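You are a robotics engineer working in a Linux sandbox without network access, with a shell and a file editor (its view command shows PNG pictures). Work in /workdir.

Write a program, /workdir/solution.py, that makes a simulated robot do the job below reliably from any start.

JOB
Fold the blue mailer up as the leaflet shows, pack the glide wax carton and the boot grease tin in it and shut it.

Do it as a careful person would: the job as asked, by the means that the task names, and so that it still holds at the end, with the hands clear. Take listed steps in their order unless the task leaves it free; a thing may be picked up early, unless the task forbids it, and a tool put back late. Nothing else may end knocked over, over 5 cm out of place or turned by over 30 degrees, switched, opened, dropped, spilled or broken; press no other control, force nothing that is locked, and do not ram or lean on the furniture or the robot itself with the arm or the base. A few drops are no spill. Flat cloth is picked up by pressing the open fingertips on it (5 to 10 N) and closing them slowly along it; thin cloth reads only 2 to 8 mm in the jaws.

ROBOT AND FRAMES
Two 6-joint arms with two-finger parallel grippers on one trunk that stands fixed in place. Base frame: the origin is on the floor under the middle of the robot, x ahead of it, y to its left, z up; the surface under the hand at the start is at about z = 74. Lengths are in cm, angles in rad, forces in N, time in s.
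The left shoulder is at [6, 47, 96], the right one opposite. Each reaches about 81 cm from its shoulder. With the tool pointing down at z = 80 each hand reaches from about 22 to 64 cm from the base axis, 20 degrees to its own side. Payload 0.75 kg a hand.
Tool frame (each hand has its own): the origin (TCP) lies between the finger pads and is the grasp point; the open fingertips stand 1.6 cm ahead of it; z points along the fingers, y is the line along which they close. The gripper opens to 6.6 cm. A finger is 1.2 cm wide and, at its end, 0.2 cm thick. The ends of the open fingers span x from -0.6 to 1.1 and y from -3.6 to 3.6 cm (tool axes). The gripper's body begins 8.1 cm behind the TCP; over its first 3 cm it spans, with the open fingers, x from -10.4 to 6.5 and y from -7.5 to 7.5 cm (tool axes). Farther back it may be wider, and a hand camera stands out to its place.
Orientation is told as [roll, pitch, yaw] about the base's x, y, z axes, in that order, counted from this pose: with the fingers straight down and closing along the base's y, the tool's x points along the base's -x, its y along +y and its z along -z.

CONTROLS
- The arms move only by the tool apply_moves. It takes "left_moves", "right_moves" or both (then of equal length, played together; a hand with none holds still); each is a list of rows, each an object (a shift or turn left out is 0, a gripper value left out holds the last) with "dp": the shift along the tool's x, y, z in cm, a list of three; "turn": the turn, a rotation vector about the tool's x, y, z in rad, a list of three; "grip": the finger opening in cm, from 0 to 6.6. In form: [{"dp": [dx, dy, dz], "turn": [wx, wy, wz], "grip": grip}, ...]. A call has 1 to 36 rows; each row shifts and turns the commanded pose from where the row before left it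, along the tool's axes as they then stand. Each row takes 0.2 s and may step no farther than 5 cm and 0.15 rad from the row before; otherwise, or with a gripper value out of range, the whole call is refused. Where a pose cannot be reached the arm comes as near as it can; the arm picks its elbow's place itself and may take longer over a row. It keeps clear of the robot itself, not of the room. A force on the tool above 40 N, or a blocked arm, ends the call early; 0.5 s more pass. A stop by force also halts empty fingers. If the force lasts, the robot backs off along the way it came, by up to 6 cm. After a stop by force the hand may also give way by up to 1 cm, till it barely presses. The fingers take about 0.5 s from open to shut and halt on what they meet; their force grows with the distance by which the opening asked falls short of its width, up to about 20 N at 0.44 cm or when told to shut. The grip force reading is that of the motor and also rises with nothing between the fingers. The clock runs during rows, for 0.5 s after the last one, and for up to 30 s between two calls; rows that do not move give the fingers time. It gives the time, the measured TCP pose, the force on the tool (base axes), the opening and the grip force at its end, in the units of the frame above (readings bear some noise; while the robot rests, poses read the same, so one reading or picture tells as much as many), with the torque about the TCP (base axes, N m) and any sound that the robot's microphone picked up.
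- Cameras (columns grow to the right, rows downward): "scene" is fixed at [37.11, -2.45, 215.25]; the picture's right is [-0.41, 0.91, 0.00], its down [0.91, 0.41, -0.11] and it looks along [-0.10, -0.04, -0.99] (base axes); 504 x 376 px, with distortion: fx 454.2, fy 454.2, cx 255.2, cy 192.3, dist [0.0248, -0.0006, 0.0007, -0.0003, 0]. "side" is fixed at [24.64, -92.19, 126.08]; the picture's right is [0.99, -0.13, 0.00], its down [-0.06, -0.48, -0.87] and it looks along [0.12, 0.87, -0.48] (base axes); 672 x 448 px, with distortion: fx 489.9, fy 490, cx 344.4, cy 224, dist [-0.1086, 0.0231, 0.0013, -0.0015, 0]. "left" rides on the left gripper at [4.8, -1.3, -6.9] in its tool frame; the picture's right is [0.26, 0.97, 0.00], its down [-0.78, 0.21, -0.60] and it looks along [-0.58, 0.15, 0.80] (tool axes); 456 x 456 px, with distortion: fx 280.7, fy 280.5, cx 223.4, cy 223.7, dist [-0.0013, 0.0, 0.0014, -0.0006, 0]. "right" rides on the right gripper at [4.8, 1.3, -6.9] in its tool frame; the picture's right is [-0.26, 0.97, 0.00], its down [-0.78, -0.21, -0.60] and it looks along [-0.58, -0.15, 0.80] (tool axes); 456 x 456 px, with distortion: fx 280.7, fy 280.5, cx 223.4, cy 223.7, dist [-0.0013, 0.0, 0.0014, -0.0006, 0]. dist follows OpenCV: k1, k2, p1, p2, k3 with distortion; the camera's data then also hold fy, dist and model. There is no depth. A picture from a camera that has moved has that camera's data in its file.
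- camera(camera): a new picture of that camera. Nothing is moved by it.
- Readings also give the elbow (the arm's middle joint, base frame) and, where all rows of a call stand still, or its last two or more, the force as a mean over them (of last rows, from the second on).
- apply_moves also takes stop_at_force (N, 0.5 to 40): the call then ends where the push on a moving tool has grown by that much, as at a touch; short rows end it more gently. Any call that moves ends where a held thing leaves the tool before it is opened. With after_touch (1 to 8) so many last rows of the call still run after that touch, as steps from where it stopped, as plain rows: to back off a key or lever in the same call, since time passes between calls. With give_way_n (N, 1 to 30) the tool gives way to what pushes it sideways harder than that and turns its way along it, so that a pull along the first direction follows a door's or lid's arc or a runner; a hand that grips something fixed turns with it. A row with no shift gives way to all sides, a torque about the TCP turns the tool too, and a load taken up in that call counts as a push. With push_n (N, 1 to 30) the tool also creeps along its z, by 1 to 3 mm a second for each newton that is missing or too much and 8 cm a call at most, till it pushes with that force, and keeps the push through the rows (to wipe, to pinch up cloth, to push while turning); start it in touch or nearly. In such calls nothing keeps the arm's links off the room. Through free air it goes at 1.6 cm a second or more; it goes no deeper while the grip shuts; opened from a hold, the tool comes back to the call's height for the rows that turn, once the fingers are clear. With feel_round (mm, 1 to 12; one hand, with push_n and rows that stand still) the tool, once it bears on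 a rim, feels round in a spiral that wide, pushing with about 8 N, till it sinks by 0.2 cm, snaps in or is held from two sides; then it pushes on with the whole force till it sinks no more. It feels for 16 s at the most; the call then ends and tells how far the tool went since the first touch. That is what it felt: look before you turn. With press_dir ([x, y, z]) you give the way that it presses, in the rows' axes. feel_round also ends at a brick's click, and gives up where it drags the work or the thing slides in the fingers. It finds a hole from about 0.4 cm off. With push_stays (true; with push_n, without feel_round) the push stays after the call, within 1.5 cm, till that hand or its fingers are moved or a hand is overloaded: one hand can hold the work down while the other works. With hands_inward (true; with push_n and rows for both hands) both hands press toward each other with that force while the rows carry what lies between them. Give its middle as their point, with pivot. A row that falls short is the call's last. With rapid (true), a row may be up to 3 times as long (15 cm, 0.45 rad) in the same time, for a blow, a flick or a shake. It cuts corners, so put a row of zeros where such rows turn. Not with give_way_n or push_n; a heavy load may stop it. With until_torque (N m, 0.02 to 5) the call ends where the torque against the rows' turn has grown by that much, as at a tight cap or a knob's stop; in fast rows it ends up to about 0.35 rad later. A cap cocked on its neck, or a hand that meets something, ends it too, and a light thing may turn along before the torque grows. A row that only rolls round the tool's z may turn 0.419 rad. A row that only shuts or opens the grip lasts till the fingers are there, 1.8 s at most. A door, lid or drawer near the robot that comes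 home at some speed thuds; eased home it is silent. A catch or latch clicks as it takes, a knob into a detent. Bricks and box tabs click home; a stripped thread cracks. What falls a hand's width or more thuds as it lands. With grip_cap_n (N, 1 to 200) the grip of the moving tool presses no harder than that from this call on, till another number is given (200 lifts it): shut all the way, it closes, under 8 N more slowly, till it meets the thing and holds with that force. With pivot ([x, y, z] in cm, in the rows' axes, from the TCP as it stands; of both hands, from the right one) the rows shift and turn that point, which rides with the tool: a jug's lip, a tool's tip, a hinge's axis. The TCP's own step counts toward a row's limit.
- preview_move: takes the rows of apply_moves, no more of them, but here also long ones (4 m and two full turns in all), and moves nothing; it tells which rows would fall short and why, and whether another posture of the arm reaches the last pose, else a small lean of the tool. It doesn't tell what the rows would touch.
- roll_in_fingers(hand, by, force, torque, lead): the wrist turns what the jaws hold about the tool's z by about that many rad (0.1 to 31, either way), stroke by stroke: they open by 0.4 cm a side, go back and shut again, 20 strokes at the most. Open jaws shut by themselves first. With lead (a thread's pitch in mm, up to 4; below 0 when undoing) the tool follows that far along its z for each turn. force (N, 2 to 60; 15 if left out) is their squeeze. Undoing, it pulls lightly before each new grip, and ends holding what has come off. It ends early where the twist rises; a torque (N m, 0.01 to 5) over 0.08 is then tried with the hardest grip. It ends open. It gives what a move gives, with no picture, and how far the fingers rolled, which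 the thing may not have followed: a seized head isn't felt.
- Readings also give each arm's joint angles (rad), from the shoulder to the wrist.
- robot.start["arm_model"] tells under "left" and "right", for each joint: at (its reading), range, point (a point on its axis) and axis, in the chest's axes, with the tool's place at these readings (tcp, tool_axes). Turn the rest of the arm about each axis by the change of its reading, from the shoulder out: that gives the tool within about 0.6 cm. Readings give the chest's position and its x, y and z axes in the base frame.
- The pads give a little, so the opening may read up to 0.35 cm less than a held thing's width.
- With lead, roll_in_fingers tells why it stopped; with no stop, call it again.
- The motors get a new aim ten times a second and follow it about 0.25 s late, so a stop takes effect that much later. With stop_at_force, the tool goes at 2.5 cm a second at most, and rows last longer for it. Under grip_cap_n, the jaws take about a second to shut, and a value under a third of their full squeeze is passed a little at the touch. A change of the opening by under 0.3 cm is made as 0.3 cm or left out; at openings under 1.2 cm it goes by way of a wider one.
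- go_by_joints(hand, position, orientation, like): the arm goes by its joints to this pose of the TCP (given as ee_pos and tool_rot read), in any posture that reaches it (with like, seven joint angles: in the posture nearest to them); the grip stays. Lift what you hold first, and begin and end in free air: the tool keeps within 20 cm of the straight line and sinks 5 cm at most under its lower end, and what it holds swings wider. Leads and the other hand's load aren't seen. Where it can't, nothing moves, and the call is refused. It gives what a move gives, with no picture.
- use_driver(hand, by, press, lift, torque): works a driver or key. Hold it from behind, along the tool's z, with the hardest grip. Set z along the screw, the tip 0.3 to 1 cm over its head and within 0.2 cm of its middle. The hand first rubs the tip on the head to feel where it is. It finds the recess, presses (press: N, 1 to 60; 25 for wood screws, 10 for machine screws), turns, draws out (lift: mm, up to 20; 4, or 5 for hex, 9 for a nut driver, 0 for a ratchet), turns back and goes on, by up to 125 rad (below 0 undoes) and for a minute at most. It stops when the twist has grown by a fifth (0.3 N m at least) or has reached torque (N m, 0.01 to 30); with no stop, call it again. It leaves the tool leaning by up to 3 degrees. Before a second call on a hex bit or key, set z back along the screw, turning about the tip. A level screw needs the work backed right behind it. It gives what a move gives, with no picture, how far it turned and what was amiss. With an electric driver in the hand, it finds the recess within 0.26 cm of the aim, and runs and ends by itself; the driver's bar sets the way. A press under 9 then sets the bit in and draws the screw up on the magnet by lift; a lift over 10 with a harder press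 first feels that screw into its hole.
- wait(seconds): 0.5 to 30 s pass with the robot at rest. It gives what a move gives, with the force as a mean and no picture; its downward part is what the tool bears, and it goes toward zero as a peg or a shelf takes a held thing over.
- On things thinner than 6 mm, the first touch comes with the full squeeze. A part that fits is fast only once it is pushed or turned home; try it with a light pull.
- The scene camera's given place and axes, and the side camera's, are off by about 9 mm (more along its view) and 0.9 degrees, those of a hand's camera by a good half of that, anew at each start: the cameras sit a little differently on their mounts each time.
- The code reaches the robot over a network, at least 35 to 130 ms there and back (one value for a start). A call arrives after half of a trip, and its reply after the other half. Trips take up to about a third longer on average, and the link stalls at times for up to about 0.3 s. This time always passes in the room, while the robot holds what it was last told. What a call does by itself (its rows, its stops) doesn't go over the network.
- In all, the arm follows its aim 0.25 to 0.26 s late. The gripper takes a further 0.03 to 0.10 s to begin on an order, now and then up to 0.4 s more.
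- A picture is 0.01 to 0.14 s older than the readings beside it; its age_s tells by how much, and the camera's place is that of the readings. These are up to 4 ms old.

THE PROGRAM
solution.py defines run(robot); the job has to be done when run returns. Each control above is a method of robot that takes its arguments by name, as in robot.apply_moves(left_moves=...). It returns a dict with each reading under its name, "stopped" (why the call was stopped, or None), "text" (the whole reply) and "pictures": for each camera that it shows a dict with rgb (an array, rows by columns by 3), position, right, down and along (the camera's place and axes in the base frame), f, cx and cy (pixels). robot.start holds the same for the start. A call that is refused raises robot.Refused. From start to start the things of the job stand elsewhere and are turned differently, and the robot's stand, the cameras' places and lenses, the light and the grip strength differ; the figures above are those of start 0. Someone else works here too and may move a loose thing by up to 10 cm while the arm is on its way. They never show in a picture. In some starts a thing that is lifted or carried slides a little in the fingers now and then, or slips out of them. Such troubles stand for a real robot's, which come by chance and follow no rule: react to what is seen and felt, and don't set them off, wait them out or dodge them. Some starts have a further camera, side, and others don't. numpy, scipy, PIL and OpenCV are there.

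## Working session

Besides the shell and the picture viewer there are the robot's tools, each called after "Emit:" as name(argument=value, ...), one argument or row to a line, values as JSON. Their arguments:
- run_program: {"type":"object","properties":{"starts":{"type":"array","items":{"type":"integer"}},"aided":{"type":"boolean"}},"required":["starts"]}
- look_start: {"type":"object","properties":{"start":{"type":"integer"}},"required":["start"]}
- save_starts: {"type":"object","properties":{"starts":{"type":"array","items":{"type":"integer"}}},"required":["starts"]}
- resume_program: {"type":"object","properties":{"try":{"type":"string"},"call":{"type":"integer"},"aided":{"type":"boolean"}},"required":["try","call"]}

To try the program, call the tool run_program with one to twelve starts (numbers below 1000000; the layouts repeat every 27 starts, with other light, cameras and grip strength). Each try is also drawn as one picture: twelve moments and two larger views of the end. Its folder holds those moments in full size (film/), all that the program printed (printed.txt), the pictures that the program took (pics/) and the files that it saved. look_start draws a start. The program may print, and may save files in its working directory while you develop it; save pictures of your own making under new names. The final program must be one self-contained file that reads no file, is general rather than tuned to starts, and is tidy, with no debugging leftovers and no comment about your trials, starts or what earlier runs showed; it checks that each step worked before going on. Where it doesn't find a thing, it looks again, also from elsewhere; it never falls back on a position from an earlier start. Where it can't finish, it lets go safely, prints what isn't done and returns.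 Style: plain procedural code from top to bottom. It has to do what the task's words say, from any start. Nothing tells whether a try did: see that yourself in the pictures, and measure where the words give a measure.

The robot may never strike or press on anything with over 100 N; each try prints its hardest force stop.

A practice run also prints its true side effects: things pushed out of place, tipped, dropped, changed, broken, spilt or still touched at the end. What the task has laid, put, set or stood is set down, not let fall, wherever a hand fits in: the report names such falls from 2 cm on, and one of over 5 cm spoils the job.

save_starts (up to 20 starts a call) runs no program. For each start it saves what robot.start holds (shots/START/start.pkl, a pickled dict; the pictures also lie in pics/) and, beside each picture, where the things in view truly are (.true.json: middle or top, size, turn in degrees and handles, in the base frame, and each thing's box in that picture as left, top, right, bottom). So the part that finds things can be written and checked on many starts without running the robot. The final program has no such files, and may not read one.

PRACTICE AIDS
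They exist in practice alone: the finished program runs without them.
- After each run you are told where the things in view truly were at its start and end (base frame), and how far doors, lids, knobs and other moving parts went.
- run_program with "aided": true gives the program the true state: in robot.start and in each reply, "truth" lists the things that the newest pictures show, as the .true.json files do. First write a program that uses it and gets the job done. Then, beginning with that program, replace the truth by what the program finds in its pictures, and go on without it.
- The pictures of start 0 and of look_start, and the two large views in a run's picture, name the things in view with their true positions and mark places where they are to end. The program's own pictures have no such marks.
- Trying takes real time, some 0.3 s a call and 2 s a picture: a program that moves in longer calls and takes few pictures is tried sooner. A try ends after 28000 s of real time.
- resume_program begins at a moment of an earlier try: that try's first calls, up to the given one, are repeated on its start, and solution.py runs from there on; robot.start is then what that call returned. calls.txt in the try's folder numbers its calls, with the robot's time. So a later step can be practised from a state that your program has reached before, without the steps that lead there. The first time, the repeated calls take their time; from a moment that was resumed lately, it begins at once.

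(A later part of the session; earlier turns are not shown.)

```bash
cd /workdir; cat src/a_base.py src/b_cal.py
```

```text
import re

import numpy as np
import cv2
from scipy.ndimage import map_coordinates
from scipy.spatial.transform import Rotation

# ---------------------------------------------------------------- geometry

HANDS = ('left', 'right')
SIDE = {'left': 1, 'right': -1}
OTHER = {'left': 'right', 'right': 'left'}
JOINTS = [0, 1, 3, 4, 5, 6]
DOWN = np.diag([-1.0, 1.0, -1.0])
EX, EY, EZ = np.eye(3)
TABLE = 74.0
OPEN = 6.6

S = {}      # the robot, its last reading and all that has been found out
ARM = {}    # for each hand: its model, its calibration and its command


class Trouble(Exception):
    """A step of the job could not be done."""


def unit(v):
    v = np.asarray(v, float)
    return v / np.linalg.norm(v)


def turn(v):
    """The rotation matrix of a rotation vector."""
    return cv2.Rodrigues(np.asarray(v, float))[0]


def turn_of(R):
    return Rotation.from_matrix(R).as_rotvec()


def about(axis, degrees):
    return turn(np.asarray(axis, float) * np.radians(degrees))


def from_rpy(rpy):
    return Rotation.from_euler('xyz', rpy).as_matrix() @ DOWN


def aim(z, y):
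    """Tool axes with the fingers along z, closing as nearly along y as may be."""
    z = unit(z)
    y = unit(np.asarray(y, float) - z * np.dot(y, z))
    return np.stack([np.cross(y, z), y, z], 1)


# ---------------------------------------------------------------- the arms

# Calibration: joint offsets, the foot's shift and turn, the camera's shift and
# turn on its mount, and joint errors that vary over a turn. These are their spreads.
CAL_SPREAD = np.r_[[0.05] * 6, [0.3] * 3, [0.008] * 3, [0.7] * 3, [0.008] * 3, [0.008] * 12]


def set_up(robot):
    S.update(robot=robot, now=robot.start, clicks=0)
    for h in HANDS:
        m = robot.start['arm_model'][h]
        chest = np.array([0, 0, round(robot.start['chest position'][2])])
        u, _, vt = np.linalg.svd(np.array(m['tool_axes']).T)
        p, R = read_pose(h)
        pic = robot.start['pictures'][h]
        u2, _, vt2 = np.linalg.svd(R.T @ np.array([pic['right'], pic['down'], pic['along']]).T)
        ARM[h] = dict(at=np.array(m['at'])[JOINTS], point=np.array(m['point'])[JOINTS] + chest,
                      axis=np.array([unit(m['axis'][j]) for j in JOINTS]), range=np.array(m['range'])[JOINTS],
                      tcp=np.array(m['tcp']) + chest, axes=u @ vt,
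                      cam_at=R.T @ (np.array(pic['position']) - p), cam_axes=u2 @ vt2,
                      cal=np.zeros(len(CAL_SPREAD)), grip=OPEN,
                      sag=np.array([0, 16, 9, 0, -1, 0]) / 1000, rub=np.array([2, 13, 9, 5, 3, 4]) / 1000)
        take_over(h)


def take_reply(reply):
    S['now'] = reply
    S['clicks'] += reply['text'].count('click')


def read_pose(h):
    return np.array(S['now'][h + '_ee_pos'], float), from_rpy(S['now'][h + '_tool_rot'])


def joints(h):
    return np.array(S['now'][h + '_joint angles'], float)[JOINTS]


def take_over(h):
    """Begin anew from where the arm stands: its command is its measured pose."""
    ARM[h].update(sent=read_pose(h), goal=joints(h), way=np.zeros(6), lead=np.zeros(6), trim=np.zeros(6))


def chain(h, q):
    """Tool place, tool axes, and each joint's point and axis, by the robot's own model."""
    a = ARM[h]
    R, t, points, axes = np.eye(3), np.zeros(3), [], []
    for j in range(6):
        points.append(R @ a['point'][j] + t)
        axes.append(R @ a['axis'][j])
        R = R @ turn(a['axis'][j] * (q[j] - a['at'][j]))
        t = points[-1] - R @ a['point'][j]
    return R @ a['tcp'] + t, R @ a['axes'], np.array(points), np.array(axes)


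def true_chain(h, q, cal=None):
    """The same with the calibration applied."""
    k = ARM[h]['cal'] if cal is None else cal
    p, R, points, axes = chain(h, q + k[:6] + k[18:24] * np.sin(q) + k[24:30] * np.cos(q))
    B, foot = turn(k[9:12]), ARM[h]['point'][0]
    return B @ (p - foot) + foot + k[6:9], B @ R, (points - foot) @ B.T + foot + k[6:9], axes @ B.T


def pose(h):
    """Where the tool truly is."""
    return true_chain(h, joints(h))[:2]


def goal_pose(h):
    """Where the tool was last sent."""
    return true_chain(h, ARM[h]['goal'])[:2]


def solve_arm(h, p, R, q):
    """Joint angles near q that put the tool at p, R, and by how many cm they miss (a wrong roll counts little)."""
    low, high = (ARM[h]['range'] + [0.06, -0.06]).T
    for _ in range(60):
        at, A, points, axes = true_chain(h, q)
        miss = np.r_[p - at, 20 * turn_of(R @ A.T)]
        if np.abs(miss).max() < 0.004:
            break
        J = np.vstack([np.cross(axes, at - points).T, 20 * axes.T])
        step = np.linalg.solve(J.T @ J + 0.3 * np.eye(6), J.T @ miss)
        q = np.clip(q + step * min(1, 0.3 / np.abs(step).max()), low, high)
    return q, np.abs(np.r_[miss[:3], miss[3:] @ R * [1, 1, 0.25]]).max()


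def joint_path(h, stops, step):
    """Joint angles and openings, row by row, along straight lines through (place, axes, opening) stops."""
    q, grip = ARM[h]['goal'], ARM[h]['grip']
    p0, R0 = goal_pose(h)
    path = []
    for p1, R1, grip1 in stops:
        w = turn_of(R1 @ R0.T)
        n = max(1, int(np.ceil(max(np.linalg.norm(p1 - p0) / step, np.linalg.norm(w) / min(0.1, 0.04 + 0.03 * step)))))
        grip = grip if grip1 is None else grip1
        for i in range(1, n + 1):
            q, miss = solve_arm(h, p0 + (p1 - p0) * i / n, turn(w * i / n) @ R0, q)
            if miss > 1.0:
                raise Trouble('the %s hand cannot reach %s' % (h, np.round(p1, 1)))
            path.append((q, grip))
        p0, R0 = p1, R1
    return path


def rows_for(h, path):
    """Rows that lead the soft joints along a path, making up for their sag and friction."""
    a, rows = ARM[h], []
    for q, grip in path:
        a['way'] = np.clip(a['way'] + (q - a['goal']) / 0.002, -1, 1)
        a['goal'], a['grip'] = q, grip
        a['lead'] = a['way'] * a['rub'] - a['sag'] + a['trim']
        p1, R1 = chain(h, q + a['lead'])[:2]
        p0, R0 = a['sent']
        w = turn_of(R0.T @ R1)
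        n = max(1, int(np.ceil(max(np.linalg.norm(p1 - p0) / 4.9, np.linalg.norm(w) / 0.148))))
        for i in range(n):
            R = R0 @ turn(w * i / n)
            rows.append({'dp': (R.T @ (p1 - p0) / n).tolist(), 'turn': (w / n).tolist(), 'grip': float(grip)})
        a['sent'] = p1, R1
    return rows


def play(paths, rest=0, **options):
    """Run joint paths of one or both hands. False if the call was stopped by more than card sliding off a finger."""
    rows = {h: rows_for(h, path) for h, path in paths.items()}
    n = max(len(r) for r in rows.values()) + rest
    for r in rows.values():
        r += [{'dp': [0, 0, 0]}] * (n - len(r))
    for i in range(0, n, 36):
        take_reply(S['robot'].apply_moves(**{h + '_moves': r[i:i + 36] for h, r in rows.items()}, **options))
        why = S['now']['stopped'] or ''
        if why or 'out of reach' in S['now']['text']:
            whole = {h: paths.get(h, [(ARM[h]['goal'], ARM[h]['grip'])]) for h in HANDS}
            for h in HANDS:
                take_over(h)
            if 'left the tool' not in why:
                return False
            done = i + int(re.search(r'row (\d+)', why + ' row 36').group(1))
            return play({h: path[min(done, len(path) - 1):] for h, path in whole.items()}, rest, **options)
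    return True


def settle(h, within=0.12, tries=4):
    """In free air: nudge the command until the tool stands at its goal."""
    a = ARM[h]
    for _ in range(tries):
        if np.linalg.norm(pose(h)[0] - goal_pose(h)[0]) < within:
            break
        short = a['goal'] - joints(h)
        for j in np.where(np.abs(short) * [55, 55, 35, 15, 20, 5] > within * 0.6)[0]:
            if short[j] * a['way'][j] > 0.5 * abs(short[j]):
                a['trim'][j] += short[j] * 0.8
            else:
                a['way'][j] = np.sign(short[j])
                a['trim'][j] = 0
        play({h: [(a['goal'], a['grip'])]})
    return np.linalg.norm(pose(h)[0] - goal_pose(h)[0])
# ---------------------------------------------------------------- cameras

def view_of(pic, place, axes):
    """A camera: its picture, lens, place and axes (right, down, along as columns)."""
    return dict(rgb=pic['rgb'].astype(np.float32), f=np.array([pic['f'], pic.get('fy', pic['f'])]),
                centre=np.array([pic['cx'], pic['cy']]), dist=np.array(pic.get('dist', np.zeros(5)), float),
                at=np.array(place, float), axes=np.array(axes, float))


def hand_camera(h, q, cal=None):
    k = ARM[h]['cal'] if cal is None else cal
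    p, R = true_chain(h, q, k)[:2]
    return p + R @ (ARM[h]['cam_at'] + k[12:15]), R @ turn(k[15:18]) @ ARM[h]['cam_axes']


def look(name):
    pic = S['robot'].camera(camera=name)['pictures'][name]
    if name in HANDS:
        view = view_of(pic, *hand_camera(name, joints(name)))
    else:
        view = view_of(pic, pic['position'], np.array([pic['right'], pic['down'], pic['along']]).T)
        view = shifted(view, S.get(name, np.zeros(6)))
    view.update(name=name, q={h: joints(h) for h in HANDS}, grip={h: S['now'][h + '_opening'] for h in HANDS})
    return view


def shifted(view, x):
    return dict(view, at=view['at'] + x[:3], axes=turn(x[3:6]) @ view['axes'])


def project(view, points):
    c = (np.asarray(points, float) - view['at']) @ view['axes']
    z = np.maximum(c[..., 2], 1e-3)
    x, y = np.clip(c[..., 0] / z, -1.6, 1.6), np.clip(c[..., 1] / z, -1.6, 1.6)
    k1, k2, p1, p2, _ = view['dist']
    r2 = x * x + y * y
    d = 1 + k1 * r2 + k2 * r2 * r2
    return np.stack([x * d + 2 * p1 * x * y + p2 * (r2 + 2 * x * x),
                     y * d + p1 * (r2 + 2 * y * y) + 2 * p2 * x * y], -1) * view['f'] + view['centre']


def sample(image, uv, outside=np.nan):
    return map_coordinates(image, [uv[..., 1], uv[..., 0]], order=1, cval=outside)


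def normals(view, points, along, outward):
    """Pixels of edge points and the unit vectors that point out of the edge there."""
    uv = project(view, points)
    t = project(view, points + 0.02 * along) - uv
    n = np.stack([t[:, 1], -t[:, 0]], 1) / (np.linalg.norm(t, axis=1)[:, None] + 1e-9)
    return uv, n * np.sign(((project(view, points + 0.02 * outward) - uv) * n).sum(1))[:, None]


def robust_step(residual, x, spread, scale, weight=0.25):
    """One Gauss-Newton step with a prior of zero; gives the new x and the data's information matrix."""
    r = residual(x)
    J = np.stack([(residual(x + e) - r) / 1e-4 for e in np.eye(len(x)) * 1e-4], 1)
    w = weight / (scale ** 2 + r ** 2)
    info = J.T @ (J * w[:, None])
    return x - np.linalg.solve(info + np.diag(spread ** -2.0), J.T @ (w * r) + x / spread ** 2), info


HALF = [(-11.95, 1.0), (-11.95, 9.0), (-11.65, 9.0), (-11.65, 11.9), (-10.3, 14.2), (-6.4, 14.2), (-5.7, 14.2), (-5.7, 15.63), (-5.4, 15.63), (-5.15, 22.45), (5.15, 22.45), (5.4, 15.63), (5.7, 15.63), (5.7, 14.2), (6.4, 14.2), (10.3, 14.2), (11.65, 11.9), (11.65, 9.0), (11.94, 9.0), (12.1, 8.2), (12.6, 9.8), (13.8, 11.2), (15.3, 12.4), (17.0, 13.55), (20.4, 13.55), (22.2, 8.2), (22.9, 8.2), (22.9, 7.7), (26.5, 7.7), (27.9, 7.1), (28.5, 5.7)]


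def flat_outline():
    corners = np.array(HALF + [(u, -v) for u, v in HALF[::-1]])
    points, along = [], []
    for a, b in zip(corners[:-1], corners[1:]):
        length = np.linalg.norm(b - a)
        for s in np.arange(0.3, length - 0.25, 0.35) if length > 0.9 else []:
            points.append([*(a + (b - a) * s / length), 0.3])
            along.append([*((b - a) / length), 0])
    return np.array(points), np.array(along)


def fit_flat(view, place, widths=(40, 40, 30, 20, 12, 8, 5, 3, 3)):
    """How the camera must be shifted and turned to see the flat blank at place; with its information."""
    points, along = flat_outline()
    Rz = turn([0, 0, place[2]])
    points, along = points @ Rz.T + [place[0], place[1], TABLE], along @ Rz.T
    blue = view['rgb'][..., 2] - view['rgb'][..., 0]
    share = blue / (view['rgb'].sum(-1) + 40)
    x = np.zeros(6)
    for width in widths:
        uv, n = normals(shifted(view, x), points, along, np.cross(EZ, along))
        steps = np.arange(-width - 4, width + 4.1, 0.5)
        line = uv[:, None] + n[:, None] * steps[None, :, None]
        B, G = sample(share, line), sample(blue, line)
        fall = np.where((B[:, :-16] > 0.12) & (np.minimum(B[:, 16:], B[:, 12:-4]) < -0.02), G[:, 7:-9] - G[:, 9:-7], -1)
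        fall = np.nan_to_num(fall, nan=-1)
        k, good = fall.argmax(1), fall.max(1) > 5
        if good.sum() < 30:
            return x, np.zeros((6, 6)), 9.0, 0
        near = np.take_along_axis(G, k[:, None] + np.arange(1, 15), 1)[good]
        found = steps[k[good] + 1] + 0.5 * (np.clip(near / near[:, :1], 0, 1).sum(1) - 0.5)
        target = uv[good] + n[good] * found[:, None]

        def residual(x):
            return ((project(shifted(view, x), points[good]) - target) * n[good]).sum(1)
        for _ in range(3):
            x, info = robust_step(residual, x, np.r_[[1.0] * 3, [0.08] * 3], max(0.5, width / 6))
    return x, info, np.median(np.abs(residual(x))), int((np.abs(residual(x)) < 1).sum())


def finger_edges():
    """Points, directions and outward directions of the open fingers' edges, in tool axes."""
    out = []
    for s in (1, -1):
        for d in np.linspace(0.2, 3.2, 12):
            out.append([[-0.19 - 0.196 * d, s * 3.3, 1.64 - d], [-0.196, 0, -1], [-1, 0, 0]])
            out.append([[0.85 + 0.222 * d, s * (3.26 + 0.37 * d), 1.64 - d], [0.222, s * 0.37, -1], [1, s * 0.3, 0]])
        for x in np.linspace(-0.03, 0.69, 8):
            out.append([[x, s * 3.3, 1.64], [1, 0, 0], [0, 0, 1]])
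    return np.array(out, float).transpose(1, 0, 2)


def fit_mount(h, views):
    """The hand camera's shift and turn on its mount, from where it sees its own open fingers."""
    light = np.percentile([v['rgb'].sum(-1) for v in views], 70, axis=0).astype(np.float32)
    view = dict(views[0], at=ARM[h]['cam_at'], axes=ARM[h]['cam_axes'])
    points, along, outward = finger_edges()
    across = np.arange(-1.4, 1.41, 0.07)
    grid = np.array(np.meshgrid(across, across, np.arange(-2.7, 2.71, 0.18))).reshape(3, -1).T @ view['axes'].T
    soft = cv2.GaussianBlur(np.clip(light / np.median(light), 0.5, 0.75), (0, 0), 2)
    inner = sample(soft, project(view, (points - 0.12 * outward)[::2] - grid[:, None]), 0.6)
    outer = sample(soft, project(view, (points + 0.12 * outward)[::2] - grid[:, None]), 0.6)
    x = np.r_[grid[(outer - inner).mean(1).argmax()], 0, 0, 0]
    for width in (8, 5, 3, 2):
        uv, n = normals(shifted(view, x), points, along, outward)
        steps = np.arange(-width - 1, width + 1.1, 0.25)
        G = sample(light, uv[:, None] + n[:, None] * steps[None, :, None], 0)
        target = uv + n * steps[cv2.GaussianBlur(G[:, 8:] - G[:, :-8], (9, 1), 1.5).argmax(1) + 4][:, None]
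        for _ in range(3):
            x, info = robust_step(lambda x: ((project(shifted(view, x), points) - target) * n).sum(1),
                                  x, CAL_SPREAD[12:18], max(0.4, width / 5))
    return x, info


def whitener(info, floor):
    """A matrix that scales a 6-vector's error to unit size, given its information and a least spread."""
    cov = np.linalg.inv(info + np.diag([0.1] * 3 + [10.0] * 3)) + np.diag(np.square(floor))
    return np.linalg.cholesky(np.linalg.inv(cov)).T


def calibrate(sights, mounts, place):
    """Fit both arms and the blank's place to the camera poses seen against the blank."""
    n = len(CAL_SPREAD)
    spread = np.r_[CAL_SPREAD, CAL_SPREAD, 2, 2, 0.1]

    def residual(x):
        out = []
        for h, q, at, axes, scale in sights:
            p, R = hand_camera(h, q, x[HANDS.index(h) * n:][:n])
            Rz = turn([0, 0, place[2] + x[-1]])
            origin = np.array([place[0] + x[-3], place[1] + x[-2], TABLE])
            out.append(scale @ np.r_[Rz.T @ (p - origin) - at, turn_of(Rz.T @ R @ axes.T)])
        for h, (mount, scale) in mounts.items():
            out.append(scale @ (x[HANDS.index(h) * n:][12:18] - mount))
        return np.concatenate(out)
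    x = np.r_[ARM['left']['cal'], ARM['right']['cal'], 0, 0, 0]
    for scale in (30, 10, 4, 3):
        x, _ = robust_step(residual, x, spread, scale, scale ** 2)
    ARM['left']['cal'], ARM['right']['cal'] = x[:n], x[n:2 * n]
    return np.array(place) + x[-3:], np.sqrt(np.mean(residual(x) ** 2))


def sight_of(h, view, place, **options):
    """The hand camera's pose in the blank's frame, or None if the blank was not seen well."""
    x, info, error, count = fit_flat(view, place, **options)
    if error > 0.6 or count < 70:
        return None
    seen, Rz = shifted(view, x), turn([0, 0, place[2]])
    B = np.kron(np.eye(2), Rz)
    return (h, view['q'][h], Rz.T @ (seen['at'] - [place[0], place[1], TABLE]), Rz.T @ seen['axes'],
            whitener(B.T @ info @ B, [0.05] * 3 + [0.002] * 3))
```

```bash
cd /workdir; cat src/c_box.py src/e_moves.py src/e_survey.py src/e_things.py
```

```text
# ---------------------------------------------------------------- the mailer

# The blank's own axes: u toward the lid, v to the left, z up, from the middle of its bottom.
CARD = 0.3


def panel_table():
    """Each panel's parent, a point on its crease, the way it points when flat, and its flat outline."""
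    def both(half):
        return half + [(u, -v) for u, v in half[::-1]]
    table = {'base': (None, (0, 0), (1, 0), both([(-5.65, 9.33), (5.65, 9.33)])),
             'front': ('base', (-5.65, 0), (-1, 0), both([(-11.95, 9), (-5.65, 9)])),
             'back': ('base', (5.65, 0), (1, 0), both([(5.65, 9), (11.94, 9)])),
             'lid': ('back', (11.94, 0), (1, 0), both([(11.94, 8.2), (22.9, 8.2)])),
             'flap': ('lid', (22.9, 0), (1, 0), both([(22.9, 7.7), (26.5, 7.7), (27.9, 7.1), (28.5, 5.7)]))}
    ear = [(6.0, 9), (6.0, 14.2), (10.3, 14.2), (11.65, 11.9), (11.65, 9)]
    wing = [(12.1, 8.2), (12.6, 9.8), (13.8, 11.2), (15.3, 12.4), (17, 13.55), (20.4, 13.55), (22.2, 8.2)]
    for h, s in SIDE.items():
        for name, parent, outline in [('front ear', 'front', [(-u, v) for u, v in ear[::-1]]),
                                      ('back ear', 'back', ear), ('wing', 'lid', wing),
                                      ('outer', 'base', [(-5.7, 9.33), (-5.7, 15.63), (5.7, 15.63), (5.7, 9.33)]),
                                      ('top', h + ' outer', [(-5.7, 15.63), (-5.7, 16.3), (5.7, 16.3), (5.7, 15.63)]),
                                      ('inner', h + ' top', [(-5.4, 16.3), (-5.15, 22.45), (5.15, 22.45), (5.4, 16.3)])]:
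            table[h + ' ' + name] = (parent, (0, s * outline[0][1]), (0, s), [(u, s * v) for u, v in outline][::s])
    return table


PANELS = panel_table()


def panel_poses(angles):
    """For each panel the turn and shift that take its flat place to its folded one."""
    A, c = about(EY, angles.get('rock', 0)), np.array([5.65, 0, CARD / 2])
    poses = {'base': (A, c - A @ c + EZ * angles.get('lift', 0))}
    for name, (parent, point, way, _) in list(PANELS.items())[1:]:
        R, t = poses[parent]
        A, c = about([way[1], -way[0], 0], angles.get(name, 0)), np.array([*point, CARD / 2])
        poses[name] = R @ A, R @ (c - A @ c) + t
    return poses


def on_panel(name, u, v, z, angles):
    """Where a point of the flat blank comes to lie."""
    R, t = panel_poses(angles)[name]
    return R @ [u, v, z] + t
# ---------------------------------------------------------------- moves about the mailer

TIP = np.array([0.33, 0, 1.64])


def blank_axes():
    return turn([0, 0, S['place'][2]])


def to_world(point):
    return np.array([*S['place'][:2], TABLE]) + blank_axes() @ np.asarray(point, float)


def to_blank(point):
    return blank_axes().T @ (point - to_world([0, 0, 0]))


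def spot(name, u, v, z, **changed):
    """Where a point of a panel lies, with the creases as last seen but for those named."""
    return on_panel(name, u, v, z, dict(S['angles'], **changed))


def stance(h, point, lean=0, tilt=0, roll=0, grip=0, finger=0, deep=0, swing=0):
    """The tool's place, axes and opening that put a fingertip at a point of the blank's frame.

    The hand leans to its own side, tilts toward the front wall and is swung toward the lid. At roll 0
    the fingers close along v; finger is then 1 for the outer tip, -1 for the inner one, 0 for the
    point between them. deep lets the tip reach that far beyond the point.
    """
    s = SIDE[h]
    R = blank_axes() @ about(EZ, -s * swing) @ about(EY, -tilt) @ about(EX, -s * lean) @ DOWN @ about(EZ, s * roll)
    return to_world(point) - R @ (TIP + [0, s * finger * grip / 2, -deep]), R, grip


def backed(stop, by):
    """A stop drawn back along the fingers."""
    return stop[0] - by * stop[1][:, 2], stop[1], stop[2]


def moved(stop, by):
    return stop[0] + blank_axes() @ np.asarray(by, float), stop[1], stop[2]


def here(h):
    return (*goal_pose(h), ARM[h]['grip'])


def fingertip(h, finger=0):
    """Where a fingertip is, in the blank's frame."""
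    p, R = pose(h)
    return to_blank(p + R @ (TIP + [0, SIDE[h] * finger * S['now'][h + '_opening'] / 2, 0]))


def go(h, *stops, step=2.5, **options):
    return play({h: joint_path(h, stops, step)}, **options)


def shift(h, by, **options):
    """Move the tool by a vector of the blank's frame."""
    return go(h, moved(here(h), by), **options)


def set_grip(h, grip, cap=200):
    play({h: [(ARM[h]['goal'], grip)]}, rest=2 if cap == 200 else 8, grip_cap_n=cap)
    return S['now'][h + '_opening']


def pinch(h):
    """Shut the fingers; True if they hold card."""
    settle(h, 0.15)
    return 0.08 < set_grip(h, 0) < 0.7


def pause(seconds):
    take_reply(S['robot'].wait(seconds=seconds))


def sweep(first, last, step=10):
    return np.linspace(first, last, 2 + int(abs(last - first) / step))


def travel(h, stop):
    """Go to a stop by the joints' shortest way; both ends lie in free air."""
    q0 = ARM[h]['goal']
    q1 = posture(h, stop[0], stop[1])
    n = 1 + int(np.max(np.abs(q1 - q0) / [0.06, 0.06, 0.07, 0.1, 0.1, 0.11]))
    return play({h: [(q0 + (q1 - q0) * i / n, stop[2]) for i in range(1, n + 1)]})


def posture(h, p, R):
    """Joint angles for a pose, with the wrist as little twisted as may be."""
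    s, best = SIDE[h], None
    for twist in (0, 1.2, -1.2):
        for roll in (-2, 0, 2):
            q, miss = solve_arm(h, p, R, np.array([0.7, 0.4, 1.6, twist, 1.0, roll]))
            cost = 100 * miss + abs(q[3]) + 0.1 * abs(q[5]) + 3 * (q[4] < 0)
            if best is None or cost < best[0]:
                best = cost, q, miss
    if best[2] > 0.5:
        raise Trouble('the %s hand cannot reach %s' % (h, np.round(p, 1)))
    return best[1]


def stand_by(h, roll=0, grip=OPEN):
    travel(h, (np.array([33, SIDE[h] * 33, TABLE + 20]), DOWN @ about(EZ, SIDE[h] * roll), grip))


def nudge(h, stop, within=0.2):
    """Go to a stop against light resistance, by aiming beyond it; gives the stop that was aimed at."""
    aimed = stop
    for _ in range(3):
        go(h, aimed, step=0.4)
        short = stop[0] - pose(h)[0]
        if np.linalg.norm(short) < within:
            break
        aimed = aimed[0] + np.clip(0.8 * short, -0.6, 0.6), stop[1], stop[2]
    return here(h)


def come(h, stop, back=7, step=1.2):
    """Go to a stop from behind, along the fingers."""
    near = backed(stop, back)
    travel(h, moved(near, [0, SIDE[h] * 2, max(0, TABLE + 13 - near[0][2])]))
    go(h, near)
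    return go(h, stop, step=step)


def leave(h, back=7):
    """Take the pressure off a hand and draw it back along its fingers, and up."""
    ARM[h]['trim'][:] = 0
    go(h, (*pose(h), ARM[h]['grip']), step=0.6)
    near = backed(here(h), back)
    go(h, near, moved(near, [0, SIDE[h] * 2, max(0, TABLE + 13 - near[0][2])]), step=2)


def let_go(h, grip=2.5, back=6):
    go(h, (*pose(h), 0), step=0.5)
    set_grip(h, grip)
    leave(h, back)


def height(h):
    """How high the lowest corner of the fingertips is over the table."""
    p, R = pose(h)
    half = S['now'][h + '_opening'] / 2 + 0.2
    return min((p + R @ [x, y, 1.64])[2] for x in (-0.3, 1.1) for y in (-half, half)) - TABLE


def touch_down(h):
    """Lower the hand from just above the table until it stops."""
    for _ in range(8):
        before = height(h)
        by = np.clip(before - 0.45, 0.25, 0.8)
        shift(h, [0, 0, -by], step=0.25)
        if before - height(h) < 0.4 * by and before < 0.8:
            return
    raise Trouble('the %s hand does not find the table' % h)


def pressed(h, stop, force):
    """A stop moved so that the soft arm presses down there with about this many N and does not skid."""
    reach = (stop[0] - ARM[h]['point'][0]) * [1, 1, 0]
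    give = min(1, reach @ reach / 47 ** 2) / 10
    return stop[0] - (EZ + 0.85 * unit(reach)) * force * give, stop[1], stop[2]


def hold(h, u, d, force=18, lean=40, grip=5):
    """Pin the blank to the table with the sides of both fingertips, d cm to the hand's own side."""
    come(h, stance(h, [u, SIDE[h] * d, 1.5], lean, roll=90, grip=grip))
    touch_down(h)
    go(h, pressed(h, here(h), force - 6), step=0.5)


def swing_force(h, force):
    """Make the arm push inward about its first joint, the softest, with about this many N."""
    lever = np.linalg.norm((pose(h)[0] - ARM[h]['point'][0])[:2]) / 100
    ARM[h]['trim'][0] = force * lever / 82


def lift_edge(h, edge, inward, length, angle, force, **how):
    """Push an open fingertip against a flat panel's edge and drag the edge up by friction."""
    inward = np.array(inward, float)
    come(h, stance(h, edge - 0.6 * inward + EZ, grip=OPEN, **how), back=4)
    touch_down(h)
    swing_force(h, force)
    play({h: [(ARM[h]['goal'], OPEN)]})
    shift(h, [0, 0, pose(h)[0][2] - goal_pose(h)[0][2] - 0.05], step=0.04); sh('ease', h, SIDE[h] * how['finger'])
    ARM[h]['goal'][0] = joints(h)[0]
    go(h, *[moved(here(h), length * (inward * (1 - np.cos(a)) + EZ * np.sin(a))) for a in np.radians(sweep(4, angle, 4))], step=0.15); sh('up', h, SIDE[h] * how['finger'])
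    pause(3)
    swing_force(h, 0)
    shift(h, -2.5 * inward)


def carried(stop_at, place):
    """Stops, from part 0 to 1 of a movement, in which the blank also slides to a new place."""
    first, stops = S['place'], []
    for part in np.linspace(0, 1, 9)[1:]:
        S['place'] = first + part * (np.array(place) - first)
        stops.append(stop_at(part))
    return stops


def slide_to(h, place, force=0):
    """Slide the mailer over the table by what the hand holds, and then press it down there."""
    p, R = to_blank(pose(h)[0]), blank_axes().T @ goal_pose(h)[1]
    go(h, *carried(lambda part: pressed(h, (to_world(p), blank_axes() @ R, 0), min(force, 3)), place), step=1)
    if force:
        go(h, pressed(h, (to_world(p), blank_axes() @ R, 0), force), step=0.5)


# ---------------------------------------------------------------- looking about

# Hand poses for the calibration: ahead, to the side, height, lean, tilt and roll.
SURVEY = [(1, 27, 19, 10, 0, 90), (0, 16, 22, 10, 0, 10), (-4, 18, 14, 45, 0, 0), (-3, 8, 12, 25, -10, 30),
          (4, 12, 13, 35, -15, 70), (0, 20, 12, 20, 0, 95), (-4, 6, 16, 20, 10, 60), (-5, 4, 15, 10, 20, 160),
          (-3, 20, 17, 0, 25, 120), (3, 16, 17, 65, 0, -60), (-2, 18, 14, 0, -10, 45)]


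def survey():
    """Calibrate both arms and their cameras by looking at the flat blank from many poses."""
    place, sights, mounts = S['place'], [], {}
    for h in HANDS:
        S['place'], views = np.r_[np.clip(place[:2], [30, -7], [35, 7]), 0], []
        for u, d, z, lean, tilt, roll in SURVEY:
            travel(h, stance(h, [u, SIDE[h] * d, z - TIP[2]], lean, tilt, roll, OPEN))
            views.append(look(h))
        stand_by(h, 90)
        sights += filter(None, [sight_of(h, view, place) for view in views])
        mount, info = fit_mount(h, views)
        mounts[h] = mount, whitener(info, [0.06] * 3 + [0.002] * 3)
    S['place'], error = calibrate(sights, mounts, place); log('cal', len(sights), rr(error), rr(S['place'], 3))


def lookout(h):
    """A pose from which the hand's camera sees the mailer from its own side."""
    return np.array([S['place'][0], S['place'][1] + SIDE[h] * 27, TABLE + 19]), about(EX, -SIDE[h] * 10) @ DOWN @ about(EZ, SIDE[h] * 90), OPEN


# ---------------------------------------------------------------- the carton and the tin

THINGS = {'left': dict(name='glide wax carton', size=(8.5, 4.2, 1.8), v=3.4),
          'right': dict(name='boot grease tin', size=(5.2, 5.2, 1.9), v=-2.9)}


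def on_thing(at, yaw, z, grip=0):
    """The hand astride a thing, tilted along its length, with the fingertips z over the table."""
    R = turn([0, 0, yaw]) @ about(EY, -S['tilt']) @ DOWN @ about(EZ, 180)
    return np.array([at[0], at[1], TABLE + z]) - R @ TIP, R, grip


def grip_yaw(h, at, yaw):
    """Of the two ways to take a thing, the one that keeps the wrist free and its camera toward the robot."""
    def cost(yaw):
        try:
            return 20 * (abs(posture(h, *on_thing(at, yaw, 3)[:2])[5]) > 2.85) - np.cos(yaw)
        except Trouble:
            return 100
    return min([yaw, yaw + np.pi], key=cost)


def holds(h):
    return abs(S['now'][h + '_opening'] - THINGS[h]['size'][1]) < 0.7


def pick_up(h):
    """Find the hand's thing, take it and lift it just off the table; gives how high the fingertips were."""
    thing = THINGS[h]
    for _ in range(4):
        at, yaw = find_thing(h)
        for _ in range(4):
            yaw = grip_yaw(h, at, yaw)
            travel(h, on_thing(at, yaw, 9, OPEN))
            before = at
            at, yaw = see_thing(h, at, yaw) or find_thing(h)
            if np.linalg.norm(at - before) < 2.5:
                break
        yaw = grip_yaw(h, at, yaw)
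        travel(h, on_thing(at, yaw, 3.2, OPEN))
        settle(h)
        go(h, on_thing(at, yaw, 0.6, OPEN), step=0.6)
        settle(h, 0.2)
        low = fingertip(h)[2]
        set_grip(h, 0, 11); sh('picked', h)
        if holds(h) and low < 1.3:
            shift(h, [0, 0, 1.3], step=0.7)
            return low
        set_grip(h, OPEN)
        shift(h, [0, 0, 10])
    raise Trouble('the %s cannot be picked up' % thing['name'])


def put_down(h, at, yaw, z):
    """Set the held thing down and let it go; False if it was lost on the way."""
    go(h, on_thing(at, yaw, z + 1.2), step=1.5)
    held = holds(h)
    if held:
        settle(h, 0.2)
        go(h, on_thing(at, yaw, z - 0.2), step=0.4); sh('down', h)
    set_grip(h, min(OPEN, THINGS[h]['size'][1] + 1.1))
    shift(h, [0, 0, 3], step=0.8)
    return held


def in_the_way(h, points):
    """Which of these places are too near to the blank, as it lies and is lined up, or to the hands' work."""
    near = points[:, 0] < 42
    outline = flat_outline()[0][::4]
    for part in np.linspace(0, 1, 7):
        x, y, yaw = S['place'] + part * (LINED_UP - S['place'])
        gap = np.linalg.norm(points[:, None] - (outline @ turn([0, 0, yaw]).T)[:, :2] - [x, y], axis=2).min(1)
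        near |= gap < THINGS[h]['size'][0] / 2 + 2
    return near | (np.abs(points[:, 1]) < 27)


def set_aside(h):
    """Move the hand's thing to where it is clear of the folding."""
    S['tilt'] = 0
    for _ in range(4):
        at = find_thing(h)[0]
        if not in_the_way(h, at[None])[0]:
            return stand_by(h, 90)
        spots = np.array([[x, SIDE[h] * d] for x in np.arange(42, 51) for d in np.arange(28, 48)], float)
        free = np.abs(spots[:, 1] - S['place'][1]) < 52
        for margin in ([0, 0], [2, 0], [-2, 0], [0, -2 * SIDE[h]]):
            free &= ~in_the_way(h, spots + margin)
        spot = spots[free][np.linalg.norm(spots[free] - at, axis=1).argmin()]
        low = pick_up(h)
        yaw = grip_yaw(h, spot, -SIDE[h] * 0.4)
        travel(h, on_thing(spot, yaw, low + 1.6))
        put_down(h, spot, yaw, low)
        shift(h, [0, 0, 7])
    raise Trouble('the %s stays in the way' % THINGS[h]['name'])


def pack(h):
    s, thing = SIDE[h], THINGS[h]
    S['tilt'] = 16
    for _ in range(4):
        low = pick_up(h)
        yaw, at = S['place'][2], to_world([0.6, thing['v'], 0])
        beside = to_world([0.3, s * 15, 0])
        travel(h, on_thing(to_world([0.3, s * 26, 0]), yaw, low + 1.6))
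        go(h, on_thing(beside, yaw, low + 1.4))
        if holds(h):
            go(h, on_thing(beside, yaw, low + 8.2), on_thing(at, yaw, low + 8.2), on_thing(at, yaw, low + 2), step=2)
            done = put_down(h, at, yaw, low + CARD)
            go(h, moved(here(h), [-2, 0, 6.5]), moved(here(h), [-2, s * 17, 8]))
            if done:
                return
        else:
            set_grip(h, OPEN)
            shift(h, [0, s * 5, 10])
    raise Trouble('the %s is not packed' % thing['name'])
```

```bash
cd /workdir; cat src/f_steps.py
```

```text
# ---------------------------------------------------------------- walls and ears

LINED_UP = np.array([29.0, -2.5, 0.17])


def drag_point(h):
    """A point of the flat blank far out on the hand's side, over the table and within easy reach."""
    def cost(point):
        ends = np.array([place[:2] + (turn([0, 0, place[2]]) @ point)[:2] for place in (S['place'], LINED_UP)])
        reach = np.linalg.norm(ends - ARM[h]['point'][0, :2], axis=1)
        return np.maximum(0, np.r_[6 * (25 - ends[:, 0]), 33 - reach, 4 * (reach - 54)]).sum() - abs(point[1])
    spots = [(u, d) for u in (-4, 0, 4) for d in (13, 20.5)] + [(-8.5, 11.5), (8.5, 11.5), (17, 10.5)]
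    return min([np.array([u, SIDE[h] * d, CARD]) for u, d in spots], key=cost)


def drag_blank():
    """With a fingertip of each hand on the blank, slide it toward its lined-up place."""
    first, paths = S['place'], {}
    points = {h: drag_point(h) for h in HANDS}

    def on_blank(h, up=0):
        R = about(EX, -SIDE[h] * 10) @ DOWN
        return to_world(points[h] + EZ * up) - R @ TIP, R, 0
    for h in HANDS:
        come(h, on_blank(h, 1.2))
        touch_down(h)
    for h in HANDS:
        S['place'] = first
        paths[h] = [(ARM[h]['goal'], 0)] * 5 + joint_path(h, carried(lambda part: on_blank(h, goal_pose(h)[0][2] - on_blank(h)[0][2]), LINED_UP), 0.9)
    n = min(36, max(len(path) for path in paths.values()))
    play({h: [path[(i + 1) * len(path) // n - 1] for i in range(n)] for h, path in paths.items()}, push_n=9); sh('dragged', 'right'); sh('dragged', 'left')
    for _ in range(2):
        lag = {h: np.clip(1.2 * (on_blank(h)[0] - pose(h)[0]), -2.5, 2.5) * [1, 1, 0] for h in HANDS}
        play({h: joint_path(h, [(here(h)[0] + lag[h], here(h)[1], 0)], 0.4) for h in HANDS}, push_n=9); sh('lag', 'right'); sh('lag', 'left')
    for h in HANDS:
        take_over(h)
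        leave(h)


def lined_up(slack=1.0):
    off = S['place'] - LINED_UP
    return np.linalg.norm(off[:2]) < 2 * slack and abs(off[2]) < 0.1 * slack


def line_up():
    """Bring the flat blank to where both hands reach it well."""
    for slack in (1, 1.2, 1.5, 2):
        if lined_up(slack):
            return
        drag_blank()
        stand_by('left', 90)
        observe('right')
    if not lined_up(3):
        raise Trouble('the blank does not slide into place')


def bend_back_ear(h, top):
    s, name, wall = SIDE[h], h + ' back ear', S['angles']['back']

    def at(a, w=3.8):
        return stance(h, spot(name, 8.5, s * (9 + w), 0, **{name: a}), np.interp(a, [50, 90], [48, 30]), wall / 4, grip=3, finger=1)
    first = max(S['angles'][name] - 14, 7 if wall < 15 else -14)
    come(h, at(first, 6.6), back=4)
    settle(h, 0.15)
    go(h, at(first), step=0.6); sh('under', h, s)
    go(h, *[at(a, np.interp(a, [60, 110], [3.8, 4.2])) for a in sweep(first, top)], step=0.6); sh('top', h, s)
    pause(9)
    go(h, *[at(a) for a in sweep(top, 60)], step=1)
    leave(h, 3)
    observe(h, {name: 86})


def fold_ear(h, name, bend):
    """Bend an ear well past square, and again if it springs back too far."""
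    for top in (153, 162, 170):
        bend(top)
        if S['angles'][h + ' ' + name] > 81:
            return
    raise Trouble('the %s %s does not stay folded' % (h, name))


def raise_first_ear(h):
    """With the other hand pinning the blank, lift the back ear off the table and fold it upright."""
    s, name = SIDE[h], h + ' back ear'
    hold(OTHER[h], 5, 3, 20)
    observe(h)
    for force in (12, 14, 10, 16, 12, 18):
        lift_edge(h, np.array([8.6, s * 14.2, 0]), [0, -s, 0], 5.2, 34, force, lean=5, finger=1)
        leave(h, 3)
        observe(h, {name: 10})
        if S['angles'][name] >= 5:
            fold_ear(h, 'back ear', lambda top: bend_back_ear(h, top))
            return leave(OTHER[h])
    raise Trouble('the back ear does not lift')


def on_back_ear(h, wall, grip=0, lead=-12, lift=0):
    """The hand on the upright back ear, as a handle for the back wall."""
    name = h + ' back ear'
    point = spot(name, 9.2, SIDE[h] * 12.4, CARD / 2, back=wall, rock=0, lift=lift, **{name: 90})
    return stance(h, point, 0, wall + lead, 0, grip, deep=2)


def take(h, stop_at, what, back=6):
    """Pinch card at the stop that stop_at gives; after a miss, look again."""
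    for _ in range(3):
        come(h, stop_at(), back)
        if pinch(h):
            return
        let_go(h, 4, back)
        observe(h)
    raise Trouble('the %s hand cannot get hold of the %s' % (h, what))


def raise_back_wall(h):
    """With the other hand pinning the bottom, give the back wall's crease its first bend, by the ear."""
    o = OTHER[h]
    for top in (64, 72, 80):
        hold(o, 0, 4, 16)
        observe(h)
        wall = S['angles']['back']
        take(h, lambda: on_back_ear(h, S['angles']['back'], 4.5), 'back ear', 7)
        go(h, *[on_back_ear(h, b) for b in sweep(wall + 5, top)], step=0.5); mm('wall', h)
        pause(3)
        go(h, *[on_back_ear(h, b) for b in sweep(top - 6, 32)], step=0.7); mm('down', h)
        leave(o)
        set_grip(h, 2.5)
        observe(o, dict(back=29))
        if S['angles']['back'] > 20:
            return
        leave(h)
    raise Trouble('the back wall does not lift')


def rock_blank(h):
    """Tip the blank over its back wall's crease, so that its front comes off the table."""
    wall = S['angles']['back']
    go(h, on_back_ear(h, wall, 2.5, -5), step=1)
    if not pinch(h):
        let_go(h, 4)
        observe(h)
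        take(h, lambda: on_back_ear(h, S['angles']['back'], 4.5, -5), 'back ear')
    slide_to(h, [30, 0, 0])
    go(h, *[on_back_ear(h, b, lead=-5) for b in sweep(wall, 12)], step=0.7)
    go(h, *carried(lambda part: on_back_ear(h, 12 - 22 * part, lead=-5, lift=4 * part), [28.5, 0, 0]), step=0.7); mm('rocked', h)
    observe(OTHER[h], dict(rock=wall + 10, lift=4))


def on_front_wall(h, wall, grip=0, lag=0, roll=90, **changed):
    """The hand on the front wall, its fingers square to it but for a lag."""
    point = spot('front', -11.2, SIDE[h] * 6, CARD / 2, front=wall, **changed)
    return stance(h, point, 12 if roll > 0 else 20, 90 - wall - dict(S['angles'], **changed).get('rock', 0) - lag, roll, grip, deep=1.64 if roll > 0 else 3)


def raise_front_wall(h):
    """Take the front wall over from the other hand's rocking, set the blank down and bend the wall well over."""
    o = OTHER[h]
    take(h, lambda: on_front_wall(h, 0, 5, 55 - S['angles']['rock']), 'front wall'); mm('pinched', h)
    rocked = S['angles']['rock']
    set_grip(o, 3)
    leave(o)
    stand_by(o, 90)
    S['angles'].update(rock=0, lift=0)

    def lowered(part):
        stop = on_front_wall(h, 55 - rocked + (35 + rocked) * part, rock=rocked * (1 - part), lift=max(0, 4 - 12 * part))
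        return pressed(h, stop, 5 * part ** 2)
    go(h, *carried(lowered, [29, 0, 0]), step=0.6); mm('down', h); assume(F=110)
    go(h, *[pressed(h, on_front_wall(h, a), 6) for a in sweep(95, 138)], step=0.5); mm('over', h)

    def pushed_over(a):
        stop = stance(h, spot('front', -9.56, SIDE[h] * 6, 0, front=a), 12, -48, 90, 0.3 + (a - 138) / 16, -1)
        return pressed(h, stop, 6)
    go(h, *[pushed_over(a) for a in sweep(142, 160, 4)], step=0.3); mm('over', h)
    pause(6)
    go(h, *[pushed_over(a) for a in sweep(156, 140, 4)], pressed(h, on_front_wall(h, 138), 6), step=0.4)
    set_grip(h, 0); mm('over', h)
    go(h, *[pressed(h, on_front_wall(h, a), (a - 80) / 11) for a in sweep(135, 87)], step=0.7); mm('back', h); assume(F=87)
    slide_to(h, [33.5, 0, -0.12], 8); mm('slid', h)
    observe(o, dict(front=87, back=24))


def bend_front_ear(h, roll, top):
    name = h + ' front ear'

    def at(a, off=1.3):
        return stance(h, spot(name, -8.8, SIDE[h] * 13.1, CARD / 2 - off, **{name: a}), 22, 0, roll)
    first = S['angles'][name]
    come(h, at(first, 2.6), back=5)
    settle(h, 0.25)
    go(h, *[at(a) for a in sweep(first, top)], step=0.7); sh('ear', h)
    pause(13)
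    go(h, *[at(a) for a in sweep(top - 5, 80)], step=1)
    leave(h, 5)
    observe(h, {name: 88})


def fix_front_wall(h):
    take(h, lambda: on_front_wall(h, S['angles']['front'], 3, roll=-90), 'front wall', 5)
    go(h, pressed(h, on_front_wall(h, 87, roll=-90), 9), step=0.5)


def on_ear_end(h, wall, lead, grip=0):
    """The hand on the far end of the folded back ear."""
    name = h + ' back ear'
    point = spot(name, 6.7, SIDE[h] * 12.9, CARD / 2, back=wall, **{name: 90})
    return stance(h, point, 0, wall + lead, 180, grip)


def stand_back_wall(h):
    """Draw the back wall upright by its ear, in several pulls; the hand ends holding it there."""
    for pull in range(5):
        wall = S['angles']['back']
        lead, top = -18 - wall, min(88, wall + 49)
        take(h, lambda: on_ear_end(h, S['angles']['back'], lead, 4), 'back ear', 5)
        go(h, *[pressed(h, on_ear_end(h, b, lead), 2 + b / 20) for b in sweep(wall, top)], step=0.5); mm('wall', h)
        if top == 88:
            S['angles']['back'] = 88
            return
        pause(3 + 5 * pull)
        go(h, *[on_ear_end(h, b, lead) for b in sweep(top, 0.6 * top - 5)], step=0.7)
        let_go(h, 2.5, 5)
        observe(h, dict(back=0.6 * (top - 10)))
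    raise Trouble('the back wall does not stand up')


def rolled(h, stop, angle):
    """A stop of the holding hand, with the mailer rolled up about the bottom's edge on that hand's side."""
    A, edge = about(blank_axes()[:, 0], -SIDE[h] * angle), to_world([0, SIDE[h] * 9.4, 0])
    return edge + A @ (stop[0] - edge), A @ stop[1], stop[2]


def start_side(h, u=-3.5, tilt=11):
    """While the other hand tips the mailer, get a finger under the side and bend it up once."""
    s, o, name = SIDE[h], OTHER[h], h + ' outer'

    def at(a, grip=0):
        point = spot(h + ' inner', u, s * 19.9, 0 if grip else CARD / 2, **{name: a})
        R = about(blank_axes()[:, 0], -s * min(55, 90 - a)) @ stance(h, point, 0, tilt)[1]
        return to_world(point + [0, 0, 0.8 * (a < 1)]) - R @ (TIP + [0, s * grip / 2, 0]), R, grip
    firm = here(o)
    level = (*pose(o), 0)
    for tip in (7, 9, 11):
        go(o, level, rolled(o, level, tip), step=0.3); sh('rolled', o)
        come(h, at(0, 5.5), back=6); sh('under', h, s)
        go(o, level, firm, step=0.3)
        go(h, *[at(a, 5.5) for a in sweep(5, 30)], *[at(33, grip) for grip in (4.5, 3.5, 2.5, 1.5, 0)], step=0.6)
        held = 0.08 < set_grip(h, 0) < 0.7; sh('pinched', h)
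        if held:
            go(h, *[at(a) for a in sweep(40, 88)], step=0.6); sh('up', h)
            pause(3)
            go(h, *[at(a) for a in sweep(85, 48)], step=0.8)
        let_go(h, 2.5, 5)
        observe(h, {name: 44 * held})
        if S['angles'][name] > 30:
            return
    raise Trouble('the %s side does not lift' % h)


def on_side(h, lean=0, grip=0, z=1.1):
    """The fingers astride the rolled side wall, low down."""
    return stance(h, [-0.8, SIDE[h] * (9.5 if grip else 9.05), z], lean, 9, 180, grip, -1)


def roll_side(h, u=-0.8, tilt=9):
    """Stand the side up and roll its inner wall over and down, to a finger's width from shut."""
    s, name = SIDE[h], h + ' outer'

    def on_edge(a, off=0.0):
        point = spot(h + ' inner', u, s * 22.45, -off, **{name: a, h + ' top': 0, h + ' inner': 0})
        return (*stance(h, point, np.interp(a, [45, 85], [14, 25]), tilt, 180, 8.5, 1, 2.2)[:2], 6.5)

    def face(a, r):
        """Where the inner fingertip lies on the inner wall, as (d, z), once that has turned by a."""
        top, a = np.radians(min(a, 90)), np.radians(a)
        return (np.array([9.33, 6.45]) + 0.67 * np.array([-np.sin(top), np.cos(top)])
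                + r * np.array([-np.sin(a), np.cos(a)]) + 0.2 * np.array([np.cos(a), np.sin(a)]))

    def on_face(a):
        d, z = face(a, np.interp(a, [20, 90], [4.3, 4.9]))
        return stance(h, [u, s * d, z], 25, tilt, 180, 6.5, 1)

    def astride(a):
        span = face(a, np.interp(a, [120, 180], [4.9, 5.1])) - [9.5, 1.35]
        return stance(h, [u, s * 9.5, 1.35], np.degrees(np.arctan2(span[1], -span[0])), tilt, 180, np.linalg.norm(span), -1)
    first = S['angles'][name] - 12
    come(h, moved(on_edge(first), [0, s * 1.0, 0]), back=6)
    settle(h, 0.2)
    go(h, *[on_edge(a) for a in sweep(first, 85)], step=0.6); sh('upright', h, s); assume(**{h[0] + 'ow': 90})
    go(h, *[on_face(a) for a in sweep(10, 85)], step=0.5); sh('face', h, s); assume(**{h[0] + 'wt': 85})
    go(h, *[on_face(a) for a in sweep(90, 115)], step=0.5); sh('face', h, s); assume(**{h[0] + 'iw': 25})
    go(h, *[astride(a) for a in sweep(122, 152, 3)], step=0.4); sh('close', h, -s); assume(**{h[0] + 'iw': 90})
    pause(10)
    S['angles'].update({name: 90, h + ' top': 80, h + ' inner': 99})


def shut_side(h):
    """Squeeze the inner wall against the outer one."""
    s = SIDE[h]
    for lean in (-4, -8, 0, -6):
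        nudge(h, on_side(h, lean, 3.3)); sh('low', h, -s)
        off = goal_pose(h)[0] - on_side(h, lean, 3.3)[0]
        stops = [on_side(h, lean * (grip - 0.9) / 2.4, grip) for grip in np.arange(3, 0.8, -0.3)]
        go(h, *[(p + off, R, grip) for p, R, grip in stops], step=0.3); sh('in', h, -s)
        if set_grip(h, 0) > 1.1:
            pause(10); sh('waited', h, -s)
        if S['now'][h + '_opening'] < 1.1:
            return
    raise Trouble('the %s inner wall does not shut' % h)


def press_tabs_home(h):
    """Push the inner wall down, by the friction of a light grip, until both its tabs have clicked."""
    for cap, z in ((11, 1.2), (8, 1.6), (15, 1.8), (20, 2.0), (12, 2.0)):
        if S['clicks'] < 2:
            set_grip(h, 1.3)
            nudge(h, on_side(h, 0, 1.3, z), 0.3)
            set_grip(h, 0, cap); sh('cap%d' % cap, h)
        for force in range(16, 28 + int(1.3 * cap), 7):
            if S['clicks'] < 2 and fingertip(h)[2] > 0.5:
                go(h, pressed(h, on_side(h, z=fingertip(h)[2]), force), step=0.4); sh('press%d' % force, h)
        go(h, on_side(h, z=fingertip(h)[2]), step=0.4)
    if S['clicks'] < 2:
        raise Trouble("the %s inner wall's tabs do not click home" % h)
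    set_grip(h, 1.8)
    nudge(h, on_side(h, 0, 1.8, 1.6))
    set_grip(h, 0); sh('firm', h)


def lock_side(h):
    observe(h)
    start_side(h)
    S['clicks'] = 0
    roll_side(h)
    shut_side(h)
    press_tabs_home(h)
```

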